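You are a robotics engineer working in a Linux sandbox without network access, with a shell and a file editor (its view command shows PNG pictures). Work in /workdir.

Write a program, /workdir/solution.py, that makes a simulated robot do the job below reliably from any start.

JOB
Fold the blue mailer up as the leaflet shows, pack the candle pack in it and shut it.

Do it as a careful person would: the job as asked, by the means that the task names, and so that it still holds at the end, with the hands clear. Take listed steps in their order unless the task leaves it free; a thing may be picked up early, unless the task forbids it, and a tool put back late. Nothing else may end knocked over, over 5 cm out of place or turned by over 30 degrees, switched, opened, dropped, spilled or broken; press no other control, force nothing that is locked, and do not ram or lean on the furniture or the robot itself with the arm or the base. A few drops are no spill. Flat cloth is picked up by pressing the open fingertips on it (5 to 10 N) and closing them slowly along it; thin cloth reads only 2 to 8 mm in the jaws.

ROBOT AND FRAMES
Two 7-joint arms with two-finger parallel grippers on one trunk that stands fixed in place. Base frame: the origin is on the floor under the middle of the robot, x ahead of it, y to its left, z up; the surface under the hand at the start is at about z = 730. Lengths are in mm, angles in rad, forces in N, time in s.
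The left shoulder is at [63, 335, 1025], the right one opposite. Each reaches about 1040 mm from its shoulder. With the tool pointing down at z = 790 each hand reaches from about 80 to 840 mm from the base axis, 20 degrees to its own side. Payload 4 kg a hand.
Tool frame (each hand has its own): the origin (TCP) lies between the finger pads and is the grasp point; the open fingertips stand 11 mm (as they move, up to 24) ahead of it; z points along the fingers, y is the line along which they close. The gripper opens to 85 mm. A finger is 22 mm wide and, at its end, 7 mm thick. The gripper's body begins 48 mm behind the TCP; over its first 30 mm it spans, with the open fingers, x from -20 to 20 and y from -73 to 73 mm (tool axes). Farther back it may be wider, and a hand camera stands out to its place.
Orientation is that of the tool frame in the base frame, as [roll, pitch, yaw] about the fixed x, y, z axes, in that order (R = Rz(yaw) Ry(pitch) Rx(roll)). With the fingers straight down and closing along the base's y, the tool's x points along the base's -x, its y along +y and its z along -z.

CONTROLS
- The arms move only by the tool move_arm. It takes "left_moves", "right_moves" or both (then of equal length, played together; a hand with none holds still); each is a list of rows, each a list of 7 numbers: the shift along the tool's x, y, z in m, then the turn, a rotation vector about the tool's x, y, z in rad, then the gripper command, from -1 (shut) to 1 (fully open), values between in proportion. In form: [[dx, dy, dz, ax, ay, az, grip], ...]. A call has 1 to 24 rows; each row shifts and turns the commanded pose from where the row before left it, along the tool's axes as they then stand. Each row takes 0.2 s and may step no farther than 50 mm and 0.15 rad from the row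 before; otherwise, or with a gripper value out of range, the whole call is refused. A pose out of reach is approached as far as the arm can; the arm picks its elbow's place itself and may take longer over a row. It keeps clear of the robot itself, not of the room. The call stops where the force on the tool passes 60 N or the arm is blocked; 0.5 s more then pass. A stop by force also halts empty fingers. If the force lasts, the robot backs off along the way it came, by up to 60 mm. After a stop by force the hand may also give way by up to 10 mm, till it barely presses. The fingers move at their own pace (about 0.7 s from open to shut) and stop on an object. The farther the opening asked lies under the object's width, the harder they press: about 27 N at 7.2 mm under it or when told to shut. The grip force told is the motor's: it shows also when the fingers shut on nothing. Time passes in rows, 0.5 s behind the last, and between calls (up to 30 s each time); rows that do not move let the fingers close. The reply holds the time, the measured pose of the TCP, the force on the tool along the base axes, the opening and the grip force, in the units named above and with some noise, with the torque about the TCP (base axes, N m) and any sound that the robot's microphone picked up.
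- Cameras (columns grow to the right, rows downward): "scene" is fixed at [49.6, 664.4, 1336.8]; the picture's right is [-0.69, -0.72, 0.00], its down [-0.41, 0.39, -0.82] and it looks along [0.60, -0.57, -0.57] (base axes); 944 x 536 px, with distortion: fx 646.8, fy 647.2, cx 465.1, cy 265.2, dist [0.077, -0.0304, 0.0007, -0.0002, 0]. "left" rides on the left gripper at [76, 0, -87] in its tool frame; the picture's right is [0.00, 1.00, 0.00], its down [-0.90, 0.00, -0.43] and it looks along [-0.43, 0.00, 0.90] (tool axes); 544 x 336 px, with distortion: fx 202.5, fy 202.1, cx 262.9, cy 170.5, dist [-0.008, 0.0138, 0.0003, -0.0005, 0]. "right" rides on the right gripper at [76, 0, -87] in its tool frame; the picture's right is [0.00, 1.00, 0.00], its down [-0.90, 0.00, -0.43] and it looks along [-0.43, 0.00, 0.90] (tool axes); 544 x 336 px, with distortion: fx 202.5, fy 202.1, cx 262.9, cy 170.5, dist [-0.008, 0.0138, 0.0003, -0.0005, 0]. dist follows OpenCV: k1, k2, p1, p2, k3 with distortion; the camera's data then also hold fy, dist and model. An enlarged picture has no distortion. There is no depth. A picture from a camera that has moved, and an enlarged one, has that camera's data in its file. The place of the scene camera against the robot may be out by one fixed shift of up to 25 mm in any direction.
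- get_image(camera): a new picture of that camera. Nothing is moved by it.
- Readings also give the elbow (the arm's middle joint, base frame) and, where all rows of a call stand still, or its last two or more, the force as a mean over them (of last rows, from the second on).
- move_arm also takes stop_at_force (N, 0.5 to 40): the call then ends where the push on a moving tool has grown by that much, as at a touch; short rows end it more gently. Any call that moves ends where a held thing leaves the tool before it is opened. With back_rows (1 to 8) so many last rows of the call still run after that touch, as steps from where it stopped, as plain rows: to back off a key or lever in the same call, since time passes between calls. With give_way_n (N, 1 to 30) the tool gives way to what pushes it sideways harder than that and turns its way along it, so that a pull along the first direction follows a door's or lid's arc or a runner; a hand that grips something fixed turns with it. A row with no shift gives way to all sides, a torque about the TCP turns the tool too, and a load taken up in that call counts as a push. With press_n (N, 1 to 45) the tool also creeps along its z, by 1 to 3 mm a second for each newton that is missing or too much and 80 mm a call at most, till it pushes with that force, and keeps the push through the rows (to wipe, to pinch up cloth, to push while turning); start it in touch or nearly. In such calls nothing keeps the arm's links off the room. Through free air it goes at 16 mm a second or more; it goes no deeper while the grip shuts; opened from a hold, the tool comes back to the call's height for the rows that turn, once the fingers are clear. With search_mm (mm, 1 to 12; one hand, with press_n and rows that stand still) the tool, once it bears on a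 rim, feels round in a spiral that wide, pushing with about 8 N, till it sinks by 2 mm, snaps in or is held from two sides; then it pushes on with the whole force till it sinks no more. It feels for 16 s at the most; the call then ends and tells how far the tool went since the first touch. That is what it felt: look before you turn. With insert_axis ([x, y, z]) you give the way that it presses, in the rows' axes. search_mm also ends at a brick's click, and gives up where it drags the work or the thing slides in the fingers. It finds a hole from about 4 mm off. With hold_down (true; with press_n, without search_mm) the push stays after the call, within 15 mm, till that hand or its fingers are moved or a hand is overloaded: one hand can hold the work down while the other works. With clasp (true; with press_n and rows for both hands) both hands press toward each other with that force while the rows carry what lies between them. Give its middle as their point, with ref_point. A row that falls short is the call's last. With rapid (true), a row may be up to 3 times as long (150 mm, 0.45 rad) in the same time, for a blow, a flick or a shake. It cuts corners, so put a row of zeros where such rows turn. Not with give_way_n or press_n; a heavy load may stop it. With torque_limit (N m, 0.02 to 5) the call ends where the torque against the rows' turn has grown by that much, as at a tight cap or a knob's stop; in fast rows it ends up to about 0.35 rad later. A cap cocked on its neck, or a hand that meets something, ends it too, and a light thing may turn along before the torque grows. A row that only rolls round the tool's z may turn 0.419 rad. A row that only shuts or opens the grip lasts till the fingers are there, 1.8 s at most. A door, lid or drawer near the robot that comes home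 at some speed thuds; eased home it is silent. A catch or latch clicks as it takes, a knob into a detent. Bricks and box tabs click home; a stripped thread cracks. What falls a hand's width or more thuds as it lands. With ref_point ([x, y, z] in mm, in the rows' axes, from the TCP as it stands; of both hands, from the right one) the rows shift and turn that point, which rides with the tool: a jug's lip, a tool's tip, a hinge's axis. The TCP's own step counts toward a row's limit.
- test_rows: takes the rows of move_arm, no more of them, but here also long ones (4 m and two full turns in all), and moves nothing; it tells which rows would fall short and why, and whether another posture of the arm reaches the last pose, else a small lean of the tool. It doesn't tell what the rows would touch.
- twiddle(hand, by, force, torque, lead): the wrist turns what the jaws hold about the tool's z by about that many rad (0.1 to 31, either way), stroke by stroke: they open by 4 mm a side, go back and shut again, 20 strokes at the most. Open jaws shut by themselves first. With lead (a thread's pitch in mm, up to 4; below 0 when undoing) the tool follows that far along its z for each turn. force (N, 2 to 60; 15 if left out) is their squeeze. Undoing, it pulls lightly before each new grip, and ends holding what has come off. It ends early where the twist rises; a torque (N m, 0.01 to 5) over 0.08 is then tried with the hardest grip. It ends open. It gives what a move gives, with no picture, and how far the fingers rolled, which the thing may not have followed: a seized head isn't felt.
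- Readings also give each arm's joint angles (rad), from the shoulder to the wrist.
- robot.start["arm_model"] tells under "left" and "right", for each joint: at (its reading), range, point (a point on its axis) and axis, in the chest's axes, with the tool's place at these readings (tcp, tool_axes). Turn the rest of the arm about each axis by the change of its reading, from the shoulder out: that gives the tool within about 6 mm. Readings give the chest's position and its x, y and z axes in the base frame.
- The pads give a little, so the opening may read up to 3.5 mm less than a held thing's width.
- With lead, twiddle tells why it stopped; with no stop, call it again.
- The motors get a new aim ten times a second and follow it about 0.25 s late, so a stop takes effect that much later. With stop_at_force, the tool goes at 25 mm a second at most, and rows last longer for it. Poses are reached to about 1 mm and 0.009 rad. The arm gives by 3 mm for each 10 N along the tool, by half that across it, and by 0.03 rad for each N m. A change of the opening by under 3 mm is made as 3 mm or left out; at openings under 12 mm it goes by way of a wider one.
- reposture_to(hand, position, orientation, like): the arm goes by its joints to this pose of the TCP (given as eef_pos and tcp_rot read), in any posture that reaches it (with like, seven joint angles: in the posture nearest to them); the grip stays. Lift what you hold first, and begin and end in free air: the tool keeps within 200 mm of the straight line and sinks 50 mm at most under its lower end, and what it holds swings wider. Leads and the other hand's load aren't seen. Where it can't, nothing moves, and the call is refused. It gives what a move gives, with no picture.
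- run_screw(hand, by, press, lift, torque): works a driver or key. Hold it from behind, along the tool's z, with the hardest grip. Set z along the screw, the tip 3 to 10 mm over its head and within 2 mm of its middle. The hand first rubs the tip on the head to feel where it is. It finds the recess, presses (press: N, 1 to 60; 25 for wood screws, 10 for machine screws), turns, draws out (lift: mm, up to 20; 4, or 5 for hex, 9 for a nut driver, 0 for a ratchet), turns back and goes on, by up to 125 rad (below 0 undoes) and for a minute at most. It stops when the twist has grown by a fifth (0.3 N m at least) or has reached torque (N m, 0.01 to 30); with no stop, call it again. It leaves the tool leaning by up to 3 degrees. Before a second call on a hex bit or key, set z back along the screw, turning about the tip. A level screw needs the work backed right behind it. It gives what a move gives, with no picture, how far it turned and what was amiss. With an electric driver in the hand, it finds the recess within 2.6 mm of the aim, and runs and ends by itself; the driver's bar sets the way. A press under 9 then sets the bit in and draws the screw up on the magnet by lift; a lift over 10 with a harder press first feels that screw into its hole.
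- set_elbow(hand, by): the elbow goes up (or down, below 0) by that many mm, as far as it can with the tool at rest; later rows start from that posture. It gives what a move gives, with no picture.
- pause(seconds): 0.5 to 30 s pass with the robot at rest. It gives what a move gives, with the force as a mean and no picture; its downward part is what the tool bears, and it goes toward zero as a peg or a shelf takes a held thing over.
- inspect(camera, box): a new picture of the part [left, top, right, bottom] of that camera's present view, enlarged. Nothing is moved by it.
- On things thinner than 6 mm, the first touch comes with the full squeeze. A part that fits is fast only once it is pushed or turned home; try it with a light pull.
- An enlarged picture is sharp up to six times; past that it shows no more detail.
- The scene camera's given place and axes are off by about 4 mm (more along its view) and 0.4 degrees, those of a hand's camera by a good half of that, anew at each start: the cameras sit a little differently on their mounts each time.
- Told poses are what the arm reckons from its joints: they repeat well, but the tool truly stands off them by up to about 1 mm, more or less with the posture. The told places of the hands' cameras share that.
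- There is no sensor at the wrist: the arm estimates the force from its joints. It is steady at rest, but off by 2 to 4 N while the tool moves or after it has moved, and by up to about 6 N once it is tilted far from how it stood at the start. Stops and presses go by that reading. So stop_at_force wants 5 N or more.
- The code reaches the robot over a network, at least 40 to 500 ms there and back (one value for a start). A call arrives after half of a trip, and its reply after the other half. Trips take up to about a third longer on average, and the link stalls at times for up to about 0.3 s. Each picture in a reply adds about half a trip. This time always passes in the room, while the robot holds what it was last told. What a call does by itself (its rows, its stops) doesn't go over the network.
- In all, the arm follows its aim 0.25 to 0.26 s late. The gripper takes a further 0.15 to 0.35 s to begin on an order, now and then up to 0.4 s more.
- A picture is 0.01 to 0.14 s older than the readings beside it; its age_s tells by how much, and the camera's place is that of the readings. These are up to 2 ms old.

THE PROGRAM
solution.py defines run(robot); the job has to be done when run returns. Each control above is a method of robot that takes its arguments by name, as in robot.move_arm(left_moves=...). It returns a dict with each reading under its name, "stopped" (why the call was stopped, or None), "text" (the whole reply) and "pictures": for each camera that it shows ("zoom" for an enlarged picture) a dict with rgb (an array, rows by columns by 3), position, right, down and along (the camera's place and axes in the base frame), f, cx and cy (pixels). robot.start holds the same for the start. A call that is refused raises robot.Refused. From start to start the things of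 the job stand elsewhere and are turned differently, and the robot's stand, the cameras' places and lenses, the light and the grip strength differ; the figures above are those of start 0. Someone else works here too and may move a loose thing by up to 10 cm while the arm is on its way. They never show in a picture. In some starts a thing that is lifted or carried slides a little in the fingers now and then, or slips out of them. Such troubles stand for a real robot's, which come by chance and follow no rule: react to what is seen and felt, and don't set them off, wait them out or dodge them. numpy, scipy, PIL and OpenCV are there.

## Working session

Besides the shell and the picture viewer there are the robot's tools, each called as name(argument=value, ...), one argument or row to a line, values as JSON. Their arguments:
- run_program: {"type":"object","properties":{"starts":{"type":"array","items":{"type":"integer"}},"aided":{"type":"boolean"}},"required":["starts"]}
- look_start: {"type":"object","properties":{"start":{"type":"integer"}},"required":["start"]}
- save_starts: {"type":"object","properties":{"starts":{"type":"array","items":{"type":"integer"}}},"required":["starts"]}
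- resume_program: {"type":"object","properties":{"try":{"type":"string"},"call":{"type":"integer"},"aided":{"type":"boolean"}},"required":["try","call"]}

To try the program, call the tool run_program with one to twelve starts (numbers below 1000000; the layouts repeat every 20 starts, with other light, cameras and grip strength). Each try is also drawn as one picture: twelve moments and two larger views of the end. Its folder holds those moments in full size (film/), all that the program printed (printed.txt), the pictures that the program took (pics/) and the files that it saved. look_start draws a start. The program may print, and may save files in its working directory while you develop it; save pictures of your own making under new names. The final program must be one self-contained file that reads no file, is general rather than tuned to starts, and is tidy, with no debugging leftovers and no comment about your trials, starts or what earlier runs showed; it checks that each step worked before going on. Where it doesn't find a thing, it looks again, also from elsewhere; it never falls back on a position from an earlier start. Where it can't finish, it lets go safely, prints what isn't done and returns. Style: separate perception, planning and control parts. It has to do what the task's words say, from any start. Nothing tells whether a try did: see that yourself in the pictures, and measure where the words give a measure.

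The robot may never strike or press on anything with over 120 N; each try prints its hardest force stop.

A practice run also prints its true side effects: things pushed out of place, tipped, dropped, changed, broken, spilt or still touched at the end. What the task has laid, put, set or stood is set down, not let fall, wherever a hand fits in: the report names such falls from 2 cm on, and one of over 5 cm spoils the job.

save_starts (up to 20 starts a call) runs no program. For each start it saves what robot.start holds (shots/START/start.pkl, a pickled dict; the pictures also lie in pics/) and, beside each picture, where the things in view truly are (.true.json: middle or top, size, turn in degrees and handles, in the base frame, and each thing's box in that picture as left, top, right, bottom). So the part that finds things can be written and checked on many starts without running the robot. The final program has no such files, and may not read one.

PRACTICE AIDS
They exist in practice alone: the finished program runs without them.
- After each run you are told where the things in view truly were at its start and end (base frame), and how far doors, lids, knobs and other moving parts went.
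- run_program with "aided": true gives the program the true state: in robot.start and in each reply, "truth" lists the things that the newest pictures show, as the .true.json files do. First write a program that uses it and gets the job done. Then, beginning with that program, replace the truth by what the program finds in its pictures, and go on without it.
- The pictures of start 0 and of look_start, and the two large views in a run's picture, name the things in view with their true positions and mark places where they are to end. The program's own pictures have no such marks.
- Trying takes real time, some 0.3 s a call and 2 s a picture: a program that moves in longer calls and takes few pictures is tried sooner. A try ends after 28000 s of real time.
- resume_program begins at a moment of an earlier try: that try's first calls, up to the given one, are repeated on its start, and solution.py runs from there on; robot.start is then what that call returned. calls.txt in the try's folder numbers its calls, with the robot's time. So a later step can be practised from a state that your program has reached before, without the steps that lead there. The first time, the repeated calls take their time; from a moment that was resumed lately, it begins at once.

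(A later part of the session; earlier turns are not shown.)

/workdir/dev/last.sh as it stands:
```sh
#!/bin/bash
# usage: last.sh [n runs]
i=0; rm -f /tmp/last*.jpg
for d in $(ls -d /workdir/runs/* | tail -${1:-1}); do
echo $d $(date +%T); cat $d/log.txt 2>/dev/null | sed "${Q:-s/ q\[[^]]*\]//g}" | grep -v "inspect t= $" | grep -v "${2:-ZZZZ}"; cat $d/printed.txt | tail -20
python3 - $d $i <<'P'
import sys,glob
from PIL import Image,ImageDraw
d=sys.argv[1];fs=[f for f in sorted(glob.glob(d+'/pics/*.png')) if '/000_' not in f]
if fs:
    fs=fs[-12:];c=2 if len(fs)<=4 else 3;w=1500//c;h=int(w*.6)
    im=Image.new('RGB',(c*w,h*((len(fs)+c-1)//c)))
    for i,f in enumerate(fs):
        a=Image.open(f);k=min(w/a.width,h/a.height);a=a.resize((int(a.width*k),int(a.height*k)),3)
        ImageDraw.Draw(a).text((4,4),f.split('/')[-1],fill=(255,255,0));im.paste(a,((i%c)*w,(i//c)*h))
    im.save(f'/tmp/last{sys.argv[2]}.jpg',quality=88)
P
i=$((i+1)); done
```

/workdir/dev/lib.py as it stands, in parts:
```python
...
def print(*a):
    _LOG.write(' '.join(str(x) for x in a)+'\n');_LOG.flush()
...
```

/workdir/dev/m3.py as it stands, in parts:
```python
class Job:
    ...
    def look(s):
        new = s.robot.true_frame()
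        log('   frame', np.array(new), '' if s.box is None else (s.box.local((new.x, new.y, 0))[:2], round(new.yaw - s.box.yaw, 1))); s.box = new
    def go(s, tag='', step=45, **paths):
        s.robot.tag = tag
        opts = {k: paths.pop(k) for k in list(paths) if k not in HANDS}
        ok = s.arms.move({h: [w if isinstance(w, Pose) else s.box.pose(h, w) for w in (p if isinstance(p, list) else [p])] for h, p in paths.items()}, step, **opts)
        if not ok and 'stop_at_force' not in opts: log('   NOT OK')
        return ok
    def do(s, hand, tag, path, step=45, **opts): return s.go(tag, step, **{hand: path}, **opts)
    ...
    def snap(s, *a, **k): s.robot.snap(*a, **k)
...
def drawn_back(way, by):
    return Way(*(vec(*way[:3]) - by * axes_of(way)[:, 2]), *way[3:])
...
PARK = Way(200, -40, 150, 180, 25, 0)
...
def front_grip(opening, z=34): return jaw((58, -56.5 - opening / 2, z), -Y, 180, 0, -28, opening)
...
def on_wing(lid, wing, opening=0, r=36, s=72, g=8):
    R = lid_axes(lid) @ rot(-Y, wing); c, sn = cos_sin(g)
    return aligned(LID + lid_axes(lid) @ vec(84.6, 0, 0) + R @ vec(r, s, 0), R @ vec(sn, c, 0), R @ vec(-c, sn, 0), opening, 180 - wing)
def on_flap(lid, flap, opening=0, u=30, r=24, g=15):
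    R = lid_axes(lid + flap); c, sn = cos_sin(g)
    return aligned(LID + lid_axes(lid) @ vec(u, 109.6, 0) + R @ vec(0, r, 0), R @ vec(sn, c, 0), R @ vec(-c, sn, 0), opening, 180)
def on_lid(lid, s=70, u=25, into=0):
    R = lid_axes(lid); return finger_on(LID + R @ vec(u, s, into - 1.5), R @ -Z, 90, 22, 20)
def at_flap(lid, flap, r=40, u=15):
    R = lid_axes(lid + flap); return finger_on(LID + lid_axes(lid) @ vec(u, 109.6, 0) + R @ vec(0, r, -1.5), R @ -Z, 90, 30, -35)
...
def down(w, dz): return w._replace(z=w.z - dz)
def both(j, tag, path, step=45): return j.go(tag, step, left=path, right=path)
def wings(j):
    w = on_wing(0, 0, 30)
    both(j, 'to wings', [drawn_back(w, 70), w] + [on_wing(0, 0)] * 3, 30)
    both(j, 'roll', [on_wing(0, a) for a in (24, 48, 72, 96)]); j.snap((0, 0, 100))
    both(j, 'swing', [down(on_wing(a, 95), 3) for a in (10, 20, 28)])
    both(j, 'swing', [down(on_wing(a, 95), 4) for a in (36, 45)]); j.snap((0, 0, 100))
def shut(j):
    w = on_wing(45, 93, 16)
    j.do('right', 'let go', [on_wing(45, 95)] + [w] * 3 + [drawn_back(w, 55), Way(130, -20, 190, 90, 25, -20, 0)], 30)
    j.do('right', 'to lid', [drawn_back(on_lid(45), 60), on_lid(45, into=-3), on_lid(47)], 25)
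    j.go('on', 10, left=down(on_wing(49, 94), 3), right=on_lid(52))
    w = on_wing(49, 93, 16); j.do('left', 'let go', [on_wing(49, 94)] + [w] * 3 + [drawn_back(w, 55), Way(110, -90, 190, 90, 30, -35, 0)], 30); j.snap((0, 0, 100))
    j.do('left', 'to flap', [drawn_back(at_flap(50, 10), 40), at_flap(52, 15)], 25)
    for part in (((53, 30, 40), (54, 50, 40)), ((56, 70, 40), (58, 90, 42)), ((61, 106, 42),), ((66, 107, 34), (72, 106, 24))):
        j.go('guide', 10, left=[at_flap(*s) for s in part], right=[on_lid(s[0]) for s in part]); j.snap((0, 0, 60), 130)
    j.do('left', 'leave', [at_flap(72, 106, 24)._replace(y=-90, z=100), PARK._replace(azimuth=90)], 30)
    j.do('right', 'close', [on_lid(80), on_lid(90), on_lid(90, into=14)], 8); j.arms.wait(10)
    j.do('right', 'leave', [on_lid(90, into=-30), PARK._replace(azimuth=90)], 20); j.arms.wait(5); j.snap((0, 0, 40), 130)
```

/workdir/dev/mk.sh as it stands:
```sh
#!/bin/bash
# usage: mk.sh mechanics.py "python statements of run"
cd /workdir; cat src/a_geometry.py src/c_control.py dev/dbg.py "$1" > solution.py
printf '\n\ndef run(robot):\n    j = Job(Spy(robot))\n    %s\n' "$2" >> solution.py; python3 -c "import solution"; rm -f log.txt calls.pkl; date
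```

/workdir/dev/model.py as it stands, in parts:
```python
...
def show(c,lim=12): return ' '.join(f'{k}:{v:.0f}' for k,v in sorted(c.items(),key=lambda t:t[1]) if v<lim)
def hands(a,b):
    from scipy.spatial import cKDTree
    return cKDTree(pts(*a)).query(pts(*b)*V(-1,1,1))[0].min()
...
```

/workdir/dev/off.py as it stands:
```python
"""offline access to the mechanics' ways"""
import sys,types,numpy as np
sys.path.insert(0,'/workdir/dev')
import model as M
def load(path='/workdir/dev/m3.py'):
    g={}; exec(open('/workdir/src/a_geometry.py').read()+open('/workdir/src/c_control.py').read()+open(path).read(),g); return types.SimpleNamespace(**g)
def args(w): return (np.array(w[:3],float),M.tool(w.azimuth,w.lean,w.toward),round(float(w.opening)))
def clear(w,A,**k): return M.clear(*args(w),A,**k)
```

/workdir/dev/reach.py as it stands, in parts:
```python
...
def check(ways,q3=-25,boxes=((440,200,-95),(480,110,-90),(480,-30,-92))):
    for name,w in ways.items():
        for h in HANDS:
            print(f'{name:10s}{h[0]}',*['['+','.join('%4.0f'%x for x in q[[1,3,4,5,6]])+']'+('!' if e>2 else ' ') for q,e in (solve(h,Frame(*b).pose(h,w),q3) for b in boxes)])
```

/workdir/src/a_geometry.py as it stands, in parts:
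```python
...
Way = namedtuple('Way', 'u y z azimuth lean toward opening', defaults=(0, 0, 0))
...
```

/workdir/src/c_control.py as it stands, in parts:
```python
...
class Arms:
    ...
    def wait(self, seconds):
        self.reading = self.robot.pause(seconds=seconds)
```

```bash
cd /workdir && dev/last.sh 1 | tail -n +24 | grep -v "^  File\|^    j\.\|^     *[~^]"
```

```text
[20] to t=236.8 R(216,-2,131) F(1,1,-1) w40.5 -> bm=(1,0,2|0,0)
[21] roll t=238.7 R(217,-0,132) F(1,2,-0) w40.5 -> bm=(1,1,2|0,0)
[22] tip t=240.3 L(62,-57,44) F(1,-1,-2) w2.7 R(209,-1,56) F(1,1,1) w40.5 -> bm=(-1,0,10|0,3)
[23] under t=241.7 R(184,-1,20) F(3,1,-0) w40.8 -> bm=(-2,-1,9|0,3) row=1
[24] lower t=242.8 L(58,-57,39) F(7,-5,16) w3.3 -> bm=(1,0,1|0,0) fw=91 riw=4 row=7 rwt=5
[25] raise t=244.1 R(173,-1,51) F(2,0,-3) w40.5 -> fw=90 riw=12 row=14 rwt=14
[26] pinch t=246.1 R(173,-1,51) F(3,1,-1) w3.3 -> rfe=78 riw=15 rwt=31
[27] pull t=247.2 R(164,-1,69) F(2,1,-1) w3.3 -> bm=(1,0,2|0,0) rbe=80 rfe=84 riw=6 row=33 rwt=23
[28] pull t=249.6 R(90,-1,99) F(3,1,1) w2.7 -> bm=(1,1,2|0,0) rbe=89 rfe=89 riw=1 row=87 rwt=15
[29] open t=250.9 R(71,-0,105) F(2,2,-1) w39.9 -> riw=3 row=85 rwt=16
[30] crease t=252.6 R(41,-1,87) F(3,2,2) w39.9 -> rbe=90 rfe=90 riw=13 row=90 rwt=39
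[31] crease t=254.6 R(38,-1,48) F(-1,2,5) w39.9 -> bm=(1,1,1|0,0) rbe=89 rfe=89 riw=20 row=86 rwt=92
[32] inspect t= -> riw=21
[33] relax t=258.1 R(132,-1,91) F(1,1,-2) w39.9 -> bm=(1,1,2|0,0) rbe=84 rfe=86 riw=7 row=47 rwt=48
[34] out t=259.6 R(185,-2,137) F(-1,0,-1) w39.9 
[35] behind t=260.7 R(180,-1,65) F(0,1,1) w39.9 
[36] behind t=262.0 R(160,-1,58) F(1,-1,-0) w39.9 
[37] push t=263.5 R(131,-1,63) F(2,-0,-1) w39.9 -> liw=88 rbe=86 rfe=87 row=59 rwt=53
[38] push t=264.6 R(109,-1,62) F(2,-1,-0) w39.9 -> rbe=88 rfe=88 riw=8 row=72 rwt=62
[39] push t=266.1 R(90,-0,55) F(2,1,0) w39.9 -> rbe=89 rfe=89 riw=10 row=86 rwt=77
[40] sweep t=268.5 R(79,-0,11) F(2,2,3) w40.5 -> bm=(1,1,1|0,0) rbe=90 rfe=90 riw=45 row=90 rwt=99
[41] close t=269.7 R(85,-1,9) F(1,0,-0) w27.9 -> bm=(2,1,2|0,0) riw=59
[42] close t=271.2 R(95,-1,11) F(4,-0,4) w9.6 -> bm=(3,2,2|0,0) riw=109 rwt=71
[43] open t=273.1 R(93,-0,10) F(1,1,-1) w28.5 -> riw=101 rwt=78
[44] up t=274.6 R(87,-1,64) F(0,2,1) -> riw=100 rwt=79
[45] seat t=276.3 R(84,-1,52) F(-1,-0,14) heard: click, click -> bm=(3,2,1|0,0) riw=92 rwt=87
[46] leave t=278.4 R(201,-41,151) F(1,-1,-0) -> bm=(3,1,2|0,0) bw=89 rwt=88
[48] roll t=280.7 R(201,-41,149) F(1,-0,-1) 
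[49] ease t=281.6 L(56,-56,38) F(2,-0,2) w2.7 -> bm=(2,0,2|0,0)
   frame [485.4  90.1 -93.2] (array([1.5, 0.1]), np.float64(0.1))
[50] release t=286.1 L(200,-41,151) F(1,-2,-1) R(273,172,150) F(1,0,-1) w80.4 -> bm=(0,0,1|0,0)
   frame [485.5  90.3 -93. ] (array([-0.1,  0.1]), np.float64(0.2))
[51] pick t=289.2 R(273,171,21) F(1,-0,4) w55.2 
[52] lift t=291.4 R(273,172,189) F(0,1,-2) w55.2 -> cp=(273,173,185|87,0)
[53] carry t=297.3 R(1,-8,85) F(1,2,-4) w55.2 -> cp=(3,-8,82|0,7)
[54] down t=299.2 R(1,-5,27) F(1,2,4) w55.2 -> cp=(3,-5,24|0,7)
[55] open t=300.9 R(1,-5,26) F(2,1,-1) w64.5 -> cp=(2,-4,21|0,0)
[57] up t=305.3 R(201,-41,150) F(0,-0,0) 
   frame [485.3  90.  -93.3] (array([ 0.3, -0.2]), np.float64(-0.3))
[59] take t=309.2 L(58,-57,47) F(2,-3,-0) w2.7 
[60] drag t=311.3 L(58,-58,47) F(5,-5,3) w3.3 -> bm=(0,-2,1|0,0) cp=(2,-6,21|0,0)
   frame [543.2   9.6 -90.1] (array([ 0.4, -1.8]), np.float64(-0.1))
[61] press t=312.2 L(58,-56,47) F(8,-7,15) w2.7 
[62] to flap t=316.7 R(31,57,191) F(-0,0,-0) w2.7 -> bm=(1,0,1|0,0) cp=(3,-4,21|0,0) fw=91
[63] tilt t=319.9 R(30,46,181) F(-0,0,3) w3.3 -> bw=88 lid=-2 tf=55
[65] tilt back t=322.9 R(30,50,190) F(-1,0,1) w2.7 -> bw=90 lid=0 tf=18
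[66] off t=325.9 R(201,19,241) F(-1,0,0) w30.0 -> bm=(1,0,2|0,0) fw=90 tf=19
[67] release t=329.7 L(200,-21,199) F(0,-2,1) w30.3 -> bm=(1,0,1|0,0)
   frame [543.    9.2 -90. ] (array([ 0.4, -0.2]), np.float64(0.1))
[68] to wings t=334.2 L(120,56,128) F(-0,-1,2) w2.7 R(122,56,129) F(-1,2,-1) w2.7 -> bm=(0,-1,2|0,0) cp=(2,-5,21|0,0)
[69] roll t=337.4 L(81,21,128) F(-2,-2,-1) w3.3 R(82,20,129) F(-1,2,-0) w3.3 -> bm=(0,-1,2|-1,0) cp=(2,-6,21|-1,0) llw=96 rlw=95
[71] swing t=340.0 L(82,-8,102) F(-3,2,4) w3.3 R(82,-7,104) F(-1,4,4) w3.3 -> bm=(0,2,1|0,0) cp=(2,-3,21|0,0) lid=27 llw=94
[72] swing t=342.4 L(82,-19,81) F(-4,2,2) w3.3 R(82,-19,82) F(-1,3,4) w3.3 -> cp=(2,-4,21|0,0) lid=44
[74] let go t=347.9 R(132,-21,191) F(1,-0,-1) -> bm=(-1,2,1|1,0) bw=91 cp=(1,-4,21|1,0) rlw=87
[75] to lid t=350.4 R(27,13,112) F(0,2,2) -> bm=(-2,2,1|1,0)
[76] on t=352.5 L(83,-21,75) F(1,1,2) w2.7 R(26,8,109) F(0,2,2) -> bm=(-1,1,1|0,0) cp=(1,-5,21|0,0) lid=48 rlw=88
[77] let go t=359.9 L(111,-91,190) F(1,-0,-1) -> bm=(0,-1,1|0,0) cp=(1,-6,21|0,0) llw=88
[79] to flap t=362.2 L(16,-62,150) F(0,-2,-0) -> tf=22
[80] guide t=363.9 L(16,-73,117) F(1,-1,2) R(26,6,106) F(2,0,-0) -> lid=53 tf=46
[82] guide t=365.8 L(17,-68,86) F(0,-1,2) R(26,2,101) F(1,1,1) -> bm=(2,14,1|-4,0) cp=(4,8,21|-3,0) lid=68 tf=38
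[84] guide t=367.2 L(16,-61,73) F(0,-2,3) R(27,-1,98) F(1,1,0) -> bm=(5,21,1|-6,0) cp=(7,14,21|-5,0) lid=75 tf=35
[86] guide t=368.6 L(16,-61,68) F(0,-1,3) R(27,-8,85) F(1,1,0) -> cp=(6,14,21|-5,0) lid=78 tf=34
[88] leave t=372.2 L(201,-40,150) F(0,1,-1) -> lid=72 tf=26
[89] close t=374.2 R(26,-13,60) F(6,-4,21) -> lid=88 llw=89 rlw=89 tf=17
[90] pause t=384.9 L(200,-40,150) F(2,-0,-1) R(26,-12,60) F(5,-3,20) -> bm=(4,22,1|-6,0) cp=(6,15,21|-5,0) fw=91
[91] leave t=388.2 R(202,-42,151) F(-0,0,-1) -> llw=88 rlw=88
[92] pause t=393.9 L(200,-40,150) F(1,-0,-2) R(201,-42,150) F(1,0,-2) 
```

```bash
cd /workdir
python3 - <<'E'
s=open('/workdir/dev/m3.py').read()
s=s.replace("for a in (36, 45)]); j.snap((0, 0, 100))","for a in (36, 43, 50)]); j.arms.wait(4)")
a=s.index("def shut(j):")
s=s[:a]+'''def shut(j):
    w = on_wing(50, 92, 14)
    both(j, 'let go', [down(on_wing(50, 94), 1)] + [w] * 3 + [drawn_back(w, 50), Way(130, -70, 180, 90, 28, -30, 0)], 30); j.snap((0, 0, 60), 130); j.look()
    lid, tf = j.robot.T['lid'], j.robot.T['tf']
    stop = lambda y, z: Way(20, y, z, 90, 20, 25)
    j.go('to stop', left=drawn_back(at_flap(lid, tf - 5), 50), right=[stop(80, 170)._replace(u=110), stop(80, 80), stop(76, 30), stop(70, 28)])
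    j.do('left', 'to flap', [at_flap(lid, tf)], 20)
    for part in ((35, 50), (65, 80), (95, 110), (120, 130)): j.do('left', 'fold', [at_flap(lid + 2, f) for f in part], 12)
    j.arms.wait(3); j.snap((0, 0, 60), 130)
    j.do('left', 'relax', [at_flap(lid + 2, f) for f in (110, 90, 70, 55)], 15); j.look()
    lid = j.robot.T['lid']; on = lambda a, into=0: on_lid(a, 40, 20, into)
    j.do('right', 'to lid', [stop(80, 30), stop(80, 110), on(lid, -25), on(lid, -3), on(55)], 25)
    j.do('left', 'guide', [at_flap(55, f) for f in (70, 90, 108)], 12)
    for part in (((61, 108, 42),), ((66, 108, 34),), ((72, 106, 24),)):
        j.go('guide', 6, left=[at_flap(*s) for s in part], right=[on(s[0], 1) for s in part])
    j.snap((0, 0, 60), 130)
    j.do('left', 'leave', [at_flap(72, 106, 24)._replace(y=-90, z=100), PARK._replace(azimuth=90)], 30)
    j.do('right', 'close', [on(80), on(90), on(90, 10)], 8)
    j.do('right', 'again', [on(90, -12), on_lid(90, 92, 25, -12), on_lid(90, 92, 25, 9)], 15); j.arms.wait(10)
    j.do('right', 'leave', [on_lid(90, 92, 25, -30), PARK._replace(azimuth=90)], 20); j.arms.wait(10); j.snap((0, 0, 40), 130)
'''
open('/workdir/dev/m3.py','w').write(s)
E
dev/mk.sh dev/m3.py "j.box = Frame(543.0, 9.2, -90); wings(j); shut(j)"; sed -n 137,140p runs/036_start4/calls.txt
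```

```text
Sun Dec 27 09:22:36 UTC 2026
137 325.9 s move_arm
138 329.7 s move_arm
139 334.2 s move_arm
140 337.4 s move_arm
```

resume_program(
  try="runs/036_start4",
  call=138,
  aided=true,
)

```text
start 4: the program ran to its end; ended at 413 s after 31 calls; force stops 0; side effects: none; picture: runs/037_start4/film.png
truly, at the start (base frame, mm): blue mailer middle [478.0, 100.0, 731.0], turned -66.0 degrees; candle pack middle [644.0, -190.0, 748.0], turned -6.0 degrees; blue mailer inside top [482.0, 102.0, 733.0], turned -66.0 degrees; cooker leg middle [510.0, -315.0, 798.0], turned -90.0 degrees; cooker leg middle [555.0, -315.0, 798.0], turned -90.0 degrees; cooker leg middle [600.0, -315.0, 798.0], turned -90.0 degrees; cooker leg middle [645.0, -315.0, 798.0], turned -90.0 degrees; blue mailer right inner wall middle [554.0, -68.0, 731.0], turned to 0.0 degrees (shut 90.0, open 0.0); blue mailer right wall top middle [541.0, -41.0, 731.0], turned to 0.0 degrees (shut 90.0, open 0.0); blue mailer right front ear middle [451.0, -41.0, 731.0], turned to -0.0 degrees (shut 90.0, open 0.0); blue mailer right outer wall middle [529.0, -13.0, 731.0], turned to -0.0 degrees (shut 90.0, open 0.0); blue mailer left back ear middle [506.0, 241.0, 731.0], turned to 0.0 degrees (shut 90.0, open 0.0); wick knob middle [427.0, -355.0, 739.0], turned 90.0 degrees; blue mailer left outer wall middle [428.0, 213.0, 731.0], turned to -0.0 degrees (shut 90.0, open 0.0); blue mailer back wall middle [555.0, 134.0, 731.0], turned to -0.0 degrees (shut 90.0, open 0.0); blue mailer left wall top middle [416.0, 241.0, 731.0], turned to 0.0 degrees (shut 90.0, open 0.0)
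truly, at the end (base frame, mm): blue mailer middle [451.0, 25.0, 731.0], turned -110.0 degrees; candle pack middle [446.0, 24.0, 751.0], turned -110.0 degrees; blue mailer inside top [455.0, 23.0, 733.0], turned -110.0 degrees; blue mailer left lid wing middle [498.0, 110.0, 828.0], turned to 52.9 degrees (shut 90.0, open 0.0); cooker leg middle [510.0, -315.0, 798.0], turned -90.0 degrees; blue mailer left wall top middle [483.0, 112.0, 786.0], turned to 94.5 degrees (shut 90.0, open 0.0); blue mailer right lid wing middle [431.0, -71.0, 828.0], turned to 53.0 degrees (shut 90.0, open 0.0); cooker leg middle [555.0, -315.0, 798.0], turned -90.0 degrees; blue mailer left outer wall middle [484.0, 115.0, 759.0], turned to 89.5 degrees (shut 90.0, open 0.0); cooker leg middle [600.0, -315.0, 798.0], turned -90.0 degrees; blue mailer left front ear middle [453.0, 122.0, 758.0], turned to 89.5 degrees (shut 90.0, open 0.0); blue mailer left inner wall middle [482.0, 108.0, 759.0], turned to 84.7 degrees (shut 90.0, open 0.0); blue mailer left back ear middle [512.0, 101.0, 757.0], turned to 89.5 degrees (shut 90.0, open 0.0); blue mailer right wall top middle [419.0, -62.0, 786.0], turned to 94.8 degrees (shut 90.0, open 0.0); blue mailer right back ear middle [449.0, -73.0, 757.0], turned to 89.5 degrees (shut 90.0, open 0.0); blue mailer tuck flap middle [432.0, 32.0, 878.0], turned to 71.8 degrees (shut 90.0, open 0.0)
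truly, parts that move: blue mailer right inner wall turns from 90 (shut) to 0 (open) degrees: 0 at the start, 0 to 108.8 on the way, 84.4 at the end; blue mailer right wall top turns from 90 (shut) to 0 (open) degrees: 0 at the start, 0 to 99.2 on the way, 94.8 at the end; blue mailer right front ear turns from 90 (shut) to 0 (open) degrees: -0 at the start, -0 to 90 on the way, 89.5 at the end; blue mailer right outer wall turns from 90 (shut) to 0 (open) degrees: -0 at the start, -0 to 90.4 on the way, 89.5 at the end; blue mailer left back ear turns from 90 (shut) to 0 (open) degrees: 0 at the start, 0 to 89.6 on the way, 89.5 at the end; blue mailer left outer wall turns from 90 (shut) to 0 (open) degrees: -0 at the start, -0 to 90.1 on the way, 89.5 at the end; blue mailer back wall turns from 90 (shut) to 0 (open) degrees: -0 at the start, -0 to 91.4 on the way, 91.3 at the end; blue mailer left wall top turns from 90 (shut) to 0 (open) degrees: 0 at the start, 0 to 98.5 on the way, 94.5 at the end
```

```bash
cd /workdir && dev/last.sh 1 | grep -v "^  File\|^    j\.\|^     *[~^]"
```

```text
/workdir/runs/037_start4 09:33:00
   frame [543.    9.2 -90. ] 
[1] to wings t=334.2 L(120,58,129) F(1,-2,1) w2.7 R(122,56,128) F(-0,1,-1) w2.7 -> bm=(0,0,2|-1,0) cp=(2,-5,21|-1,0) llw=1 rbe=90 riw=92 rlw=-1 row=90
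[2] roll t=337.4 L(81,23,129) F(1,-2,0) w3.3 R(82,21,128) F(2,2,0) w3.3 -> bm=(-1,1,1|-1,0) cp=(1,-4,21|-1,0) llw=96 rlw=94
[3] get_image t= -> bm=(-1,1,2|-1,0)
[5] swing t=340.4 L(82,-7,103) F(-2,1,4) w3.3 R(82,-8,102) F(-1,5,2) w3.3 -> bm=(0,3,1|-1,0) cp=(2,-3,21|0,0) lid=27 llw=95 rfe=90
[6] swing t=344.6 L(81,-20,72) F(-3,2,6) w3.3 R(83,-22,72) F(0,2,3) w3.3 -> cp=(2,-3,21|-1,0)
[7] pause t=349.3 L(81,-20,72) F(-3,2,5) w3.3 R(83,-22,72) F(0,3,3) w3.3 
[8] let go t=357.4 L(131,-70,180) F(1,-1,-1) R(132,-70,179) F(1,1,-1) -> bm=(-2,3,1|0,0) cp=(0,-3,21|0,0) lid=25 llw=55 rlw=71
   frame [546.  11. -90.] (array([-1.8,  3. ]), np.float64(0.0))
[10] to stop t=360.9 L(36,-18,239) F(1,-0,-0) R(22,69,27) F(1,1,-0) -> bw=91 fw=90
[11] to flap t=362.3 L(15,-7,193) F(1,-1,-1) 
[12] fold t=363.8 L(16,-29,174) F(1,3,1) -> bm=(0,0,2|0,1) cp=(2,-6,22|0,1) lid=26 llw=54 riw=90 row=89 rwt=90 tf=42
[13] fold t=365.4 L(16,-31,148) F(2,-1,6) -> bm=(0,0,1|0,0) cp=(2,-6,21|0,0) lid=28 lwt=94 riw=85 rlw=72 row=90 rwt=94 tf=72
[14] fold t=366.6 L(15,-27,135) F(1,-3,7) -> lid=29 riw=84 rlw=70 rwt=95 tf=102
[15] fold t=367.8 L(14,-20,123) F(1,-3,5) -> bm=(0,2,1|-1,0) cp=(2,-4,21|-1,0) lid=28 rlw=66 tf=126
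[16] pause t=371.5 L(14,-20,122) F(1,-4,4) R(22,70,28) F(1,2,0) -> rlw=61
[18] relax t=373.3 L(16,-30,169) F(1,-1,-3) -> bm=(-1,1,1|-1,0) cp=(1,-6,21|-1,0) lid=25 liw=85 rlw=54 tf=72
   frame [546.5  11.9 -91.3] (array([-0.9,  0.5]), np.float64(-1.3))
[19] to lid t=375.9 R(22,29,86) F(1,2,-0) -> bm=(-1,-22,1|-3,0) cp=(1,-28,21|-3,0) lid=28
[20] guide t=378.4 L(15,-55,84) F(-0,-3,2) -> bm=(-1,-22,1|-4,0) cp=(1,-29,21|-3,0) lid=25 lwt=95 tf=88
[21] guide t=379.7 L(15,-58,71) F(1,-2,2) R(22,28,86) F(2,4,5) -> lid=29 llw=53 rlw=53 tf=96
[22] guide t=380.7 L(16,-59,68) F(0,-4,0) R(22,25,84) F(2,4,7) -> bm=(-1,-26,1|-5,0) cp=(1,-32,21|-4,0) lid=28 llw=54 rlw=54 tf=99
[23] guide t=381.6 L(16,-60,67) F(-0,-2,0) R(22,26,81) F(3,6,11) -> lid=29 llw=53 rlw=53
[25] leave t=384.4 L(200,-39,150) F(-0,-1,-1) -> bm=(-1,-37,1|-6,0) cp=(0,-43,21|-5,0) lid=26 tf=72
[26] close t=386.0 R(22,17,52) F(1,2,1) -> bm=(-3,-49,1|-8,0) cp=(-2,-55,21|-8,0) lid=27 lwt=94
[27] again t=388.3 R(28,-36,53) F(2,2,2) -> bm=(-10,-95,1|-19,0) cp=(-10,-101,21|-19,0)
[28] pause t=399.0 L(200,-39,150) F(-0,-1,-0) R(27,-35,53) F(1,1,0) -> bm=(-11,-96,1|-19,0)
[29] leave t=402.1 R(202,-41,151) F(0,1,0) 
[30] pause t=412.9 L(200,-39,150) F(1,0,-0) R(202,-40,150) F(1,1,-1) 
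```

```bash
cd /workdir
python3 - <<'E'
s=open('/workdir/dev/m3.py').read()
s=s.replace("for a in (36, 43, 50)]); j.arms.wait(4)","for a in (36, 42, 47)])")
a=s.index("def shut(j):")
s=s[:a]+'''def shut(j):
    w = on_wing(47, 92, 14); at = lambda lid, f, r=26: at_flap(lid, f, r, 25)
    off = [down(on_wing(47, 94), 1)] + [w] * 3 + [drawn_back(w, 50), Way(130, -70, 190, 90, 28, -30, 0)]
    j.do('left', 'let go', off, 30)
    j.do('left', 'to flap', [drawn_back(at(48, 15), 45), at(49, 22)], 25)
    stop = lambda y, z: Way(20, y, z, 90, 20, 25)
    j.do('right', 'let go', off, 30); j.look()
    j.do('right', 'to stop', [stop(80, 170)._replace(u=110), stop(80, 80), stop(76, 30), stop(70, 28)])
    for part in (((50, 35), (51, 50)), ((52, 65), (53, 80)), ((54, 95), (55, 110)), ((60, 110),), ((66, 110),), ((73, 108),)): j.do('left', 'fold', [at(*f) for f in part], 8)
    j.snap((0, 0, 60), 130)
    j.do('left', 'leave', [at(73, 106)._replace(y=-90, z=100), PARK._replace(azimuth=90)], 30)
    on = lambda a, into=0: on_lid(a, 88, 10, into)
    j.do('right', 'to lid', [stop(80, 30), stop(80, 130), on(70, -30)])
    j.do('right', 'close', [on(72), on(80), on(90), on(90, 9)], 10); j.arms.wait(10)
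    j.do('right', 'leave', [on(90, -30), PARK._replace(azimuth=90)], 20); j.arms.wait(10); j.snap((0, 0, 40), 130)
'''
open('/workdir/dev/m3.py','w').write(s)
E
dev/mk.sh dev/m3.py "j.box = Frame(543.0, 9.2, -90); wings(j); shut(j)"
```

```text
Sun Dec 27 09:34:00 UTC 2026
```

resume_program(
  try="runs/036_start4",
  call=138,
  aided=true,
)

```text
start 4: the program ran to its end; ended at 402 s after 24 calls; force stops 0; side effects: none; picture: runs/038_start4/film.png
truly, at the start (base frame, mm): blue mailer middle [478.0, 100.0, 731.0], turned -66.0 degrees; candle pack middle [644.0, -190.0, 748.0], turned -6.0 degrees; blue mailer inside top [482.0, 102.0, 733.0], turned -66.0 degrees; cooker leg middle [510.0, -315.0, 798.0], turned -90.0 degrees; cooker leg middle [555.0, -315.0, 798.0], turned -90.0 degrees; cooker leg middle [600.0, -315.0, 798.0], turned -90.0 degrees; cooker leg middle [645.0, -315.0, 798.0], turned -90.0 degrees; blue mailer right inner wall middle [554.0, -68.0, 731.0], turned to 0.0 degrees (shut 90.0, open 0.0); blue mailer right wall top middle [541.0, -41.0, 731.0], turned to 0.0 degrees (shut 90.0, open 0.0); blue mailer right front ear middle [451.0, -41.0, 731.0], turned to -0.0 degrees (shut 90.0, open 0.0); blue mailer right outer wall middle [529.0, -13.0, 731.0], turned to -0.0 degrees (shut 90.0, open 0.0); blue mailer left back ear middle [506.0, 241.0, 731.0], turned to 0.0 degrees (shut 90.0, open 0.0); wick knob middle [427.0, -355.0, 739.0], turned 90.0 degrees; blue mailer left outer wall middle [428.0, 213.0, 731.0], turned to -0.0 degrees (shut 90.0, open 0.0); blue mailer back wall middle [555.0, 134.0, 731.0], turned to -0.0 degrees (shut 90.0, open 0.0); blue mailer left wall top middle [416.0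, 241.0, 731.0], turned to 0.0 degrees (shut 90.0, open 0.0)
truly, at the end (base frame, mm): blue mailer middle [546.0, 9.0, 731.0], turned -92.0 degrees; candle pack middle [540.0, 6.0, 751.0], turned -92.0 degrees; blue mailer inside top [550.0, 8.0, 733.0], turned -92.0 degrees; cooker leg middle [510.0, -315.0, 798.0], turned -90.0 degrees; cooker leg middle [555.0, -315.0, 798.0], turned -90.0 degrees; blue mailer left wall top middle [549.0, 101.0, 786.0], turned to 91.5 degrees (shut 90.0, open 0.0); blue mailer right wall top middle [542.0, -84.0, 787.0], turned to 87.5 degrees (shut 90.0, open 0.0); blue mailer left lid wing middle [544.0, 94.0, 787.0], turned to 88.2 degrees (shut 90.0, open 0.0); blue mailer right lid wing middle [538.0, -76.0, 787.0], turned to 88.2 degrees (shut 90.0, open 0.0); cooker leg middle [600.0, -315.0, 798.0], turned -90.0 degrees; blue mailer left outer wall middle [549.0, 105.0, 759.0], turned to 89.5 degrees (shut 90.0, open 0.0); blue mailer right outer wall middle [542.0, -87.0, 759.0], turned to 89.5 degrees (shut 90.0, open 0.0); blue mailer right front ear middle [511.0, -83.0, 757.0], turned to 89.5 degrees (shut 90.0, open 0.0); blue mailer left inner wall middle [549.0, 97.0, 759.0], turned to 87.7 degrees (shut 90.0, open 0.0); blue mailer right inner wall middle [542.0, -80.0, 760.0], turned to 91.8 degrees (shut 90.0, open 0.0); blue mailer tuck flap middle [474.0, 11.0, 824.0], turned to 19.6 degrees (shut 90.0, open 0.0)
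truly, parts that move: blue mailer right inner wall turns from 90 (shut) to 0 (open) degrees: 0 at the start, 0 to 91.8 on the way, 91.8 at the end; blue mailer right wall top turns from 90 (shut) to 0 (open) degrees: 0 at the start, 0 to 87.5 on the way, 87.5 at the end; blue mailer right front ear turns from 90 (shut) to 0 (open) degrees: -0 at the start, -0 to 89.5 on the way, 89.5 at the end; blue mailer right outer wall turns from 90 (shut) to 0 (open) degrees: -0 at the start, -0 to 89.5 on the way, 89.5 at the end; blue mailer left back ear turns from 90 (shut) to 0 (open) degrees: 0 at the start, 0 to 0 on the way, 0 at the end; blue mailer left outer wall turns from 90 (shut) to 0 (open) degrees: -0 at the start, -0 to 89.5 on the way, 89.5 at the end; blue mailer back wall turns from 90 (shut) to 0 (open) degrees: -0 at the start, -0 to 91.4 on the way, 91.4 at the end; blue mailer left wall top turns from 90 (shut) to 0 (open) degrees: 0 at the start, 0 to 91.7 on the way, 91.5 at the end
```

```bash
cd /workdir && dev/last.sh 1 | grep -v "^  File\|^    j\.\|^     *[~^]"
```

```text
/workdir/runs/038_start4 09:39:33
   frame [543.   9. -90.] 
[1] to wings t=334.2 L(120,58,129) F(0,-2,1) w2.7 R(121,57,128) F(-1,2,-1) w2.7 -> bm=(0,0,2|-1,0) bw=90 cp=(2,-5,21|-1,0) fw=90 rfe=90 rlw=-1
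[2] roll t=337.3 L(81,22,129) F(-0,-1,0) w3.3 R(82,21,128) F(2,1,-0) w3.3 -> bm=(-1,0,2|-1,0) cp=(1,-5,21|-1,0) llw=96 rlw=94
[3] get_image t= -> bm=(-1,0,1|-1,0)
[4] inspect t= -> rbe=90
[5] swing t=340.5 L(81,-7,103) F(-1,1,5) w3.3 R(83,-7,102) F(1,4,3) w3.3 -> bm=(0,3,1|0,0) cp=(2,-2,21|-1,0) lid=27 llw=95
[6] swing t=343.6 L(81,-19,77) F(-3,2,4) w3.3 R(83,-20,77) F(0,2,4) w3.3 -> bm=(0,3,1|-1,0) cp=(2,-3,21|-1,0) lid=47
[7] let go t=351.3 L(131,-69,191) F(1,-1,-2) -> bm=(-1,2,2|-1,0) bw=91 cp=(1,-4,21|-1,0) lid=48 llw=88
[8] to flap t=353.4 L(25,-46,147) F(1,-3,-1) -> bm=(-1,2,2|0,0)
[9] let go t=358.5 R(132,-71,190) F(0,0,-1) -> bm=(1,2,1|-1,0) cp=(3,-4,21|-1,0) lid=46 llw=87 rlw=87 tf=25
   frame [545.2   8.  -90.7] (array([1.2, 2.2]), np.float64(-0.7))
[10] to stop t=361.4 R(22,69,27) F(0,2,-0) -> tf=26
[11] fold t=363.0 L(25,-55,127) F(0,-1,4) -> lid=51 llw=88 rlw=88 tf=40
[12] fold t=364.3 L(26,-55,112) F(-2,-3,4) -> lid=58
[13] fold t=365.4 L(26,-51,98) F(1,-5,5) -> bm=(0,1,1|-1,0) cp=(2,-5,21|-1,0) lid=67 tf=36
[14] fold t=366.6 L(26,-54,88) F(-0,-1,2) -> lid=72 tf=32
[15] fold t=367.7 L(26,-56,77) F(1,-0,4) -> lid=79 tf=28
[16] fold t=368.9 L(26,-59,63) F(1,1,2) -> bm=(-1,1,1|-1,0) lid=86 llw=89 rlw=89 tf=26
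[17] inspect t= -> lfe=90
[18] leave t=371.7 L(201,-39,150) F(-1,-0,-2) -> bm=(0,0,1|-1,0) lid=65 llw=88 rlw=88
[19] to lid t=374.1 R(12,-14,120) F(0,0,-0) 
[20] close t=376.6 R(12,-31,60) F(3,-2,17) -> lid=87 llw=89 rlw=89 tf=21
[21] pause t=387.3 L(201,-40,150) F(-1,1,-2) R(12,-31,60) F(2,-2,16) -> bm=(-1,1,1|-1,0) fw=91 tf=20
[22] leave t=390.6 R(202,-41,150) F(0,1,-0) -> llw=88 rlw=88
[23] pause t=401.3 L(201,-39,150) F(2,-1,-1) R(202,-41,150) F(0,1,-0) 
```

```bash
cd /workdir
cat > /tmp/t1.py <<'E'
import sys; sys.path.insert(0,'/workdir/dev')
import off, model as M, reach, numpy as np
g=off.load()
B=dict(fw=90,bw=89,lfe=90,lbe=90,rfe=90,rbe=90,low=90,lwt=90,liw=90,row=90,rwt=90,riw=90)
H=g.front_grip(0,42)
for u,gg in ((30,15),(45,25),(50,35),(50,45)):
    for f,lid in ((0,0),(60,-6),(82,-10),(92,-10)):
        W=g.on_flap(lid,f,0,u=u,g=gg); print(u,gg,'flap',f,np.round(W),M.show(off.clear(W,{**B,'lid':lid,'tf':f},ignore=('tf',))),'hands',round(M.hands(off.args(W),off.args(H))))
    reach.check({f'f{f}':g.on_flap(l,f,0,u=u,g=gg) for f,l in ((0,0),(45,-5),(82,-10),(92,-10))},boxes=((545,10,-90),(575,84,-90)))
for tf in (30,38):
  for r,gg in ((36,8),(39,10)):
    W=g.on_wing(0,97,0,r=r,g=gg); print(tf,r,M.show(off.clear(W,{**B,'lid':0,'rlw':97,'llw':97,'tf':tf},ignore=('rlw',))))
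E
python3 /tmp/t1.py | grep -v " l \["
```

```text
30 15 flap 0 [ 30.  58. 190. 180.  15.   0.   0.]  hands 97
30 15 flap 60 [ 30.  50. 180. 188.  55. -72.   0.]  hands 20
30 15 flap 82 [ 30.  54. 172. 191.  73. -74.   0.]  hands 2
30 15 flap 92 [ 30.  53. 168. 193.  82. -75.   0.]  hands 5
f0        r [  45,  63,   5,  67,  61]  [  55,  44,   8,  76,  56] 
f45       r [  30, 111,  96,  19, -27]  [  37,  98,  81,  25, -13] 
f82       r [  50, 130, -30, -79, 104]  [  52, 116, -37, -71, 111] 
f92       r [  61, 130, -25, -99, 104]  [  61, 116, -30, -89, 109] 
45 25 flap 0 [ 45.  58. 190. 180.  25.   0.   0.]  hands 108
45 25 flap 60 [ 45.  50. 180. 193.  58. -60.   0.]  hands 46
45 25 flap 82 [ 45.  54. 172. 198.  74. -64.   0.]  hands 28
45 25 flap 92 [ 45.  53. 168. 202.  83. -65.   0.]  hands 27
f0        r [  43,  71,  -8,  59,  73]  [  51,  57,  -4,  64,  65] 
f45       r [  30, 116, -16, -10,  93]  [  35, 105, -64, -10, 138] 
f82       r [  51, 135,  -8, -79, 102]  [  52, 122, -16, -70, 104] 
f92       r [  63, 135,  -3, -99, 108]  [  61, 123, -11, -88, 108] 
50 35 flap 0 [ 50.  58. 190. 180.  35.   0.   0.]  hands 111
50 35 flap 60 [ 50.  50. 180. 198.  61. -49.   0.]  hands 75
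50 35 flap 82 [ 50.  54. 172. 206.  75. -54.   0.]  hands 57
50 35 flap 92 [ 50.  53. 168. 211.  83. -55.   0.]  hands 56
f0        r [  44,  77, -21,  55,  87]  [  50,  65, -17,  57,  78] 
f45       r [  33, 118,  48, -18,  38]  [  37, 108,  33, -11,  48] 
f82       r [  53, 134,  14, -74, 101]  [  53, 124,   4, -67,  99] 
f92       r [  64, 134,  18, -90, 112]  [  62, 124,   8, -83, 108] 
50 45 flap 0 [ 50.  58. 190. 180.  45.   0.   0.]  hands 112
50 45 flap 60 [ 50.  50. 180. 204.  65. -39.   0.]  hands 98
50 45 flap 82 [ 50.  54. 172. 213.  77. -44.   0.]  hands 81
50 45 flap 92 [ 50.  53. 168. 220.  84. -45.   0.]  hands 81
f0        r [  46,  81, -34,  54, 101]  [  51,  71, -31,  53,  92] 
f45       r [  38, 116,-111,  29, 206]  [  41, 108,-118,  23, 206] 
f82       r [  55, 130,  34, -67,  95]  [  56, 121,  25, -62,  93] 
f92       r [  64, 130,  37, -78, 109]  [  63, 121,  27, -75, 105] 
30 36 tf:2
30 39 tf:8
38 36 tf:-6
38 39 tf:1
```

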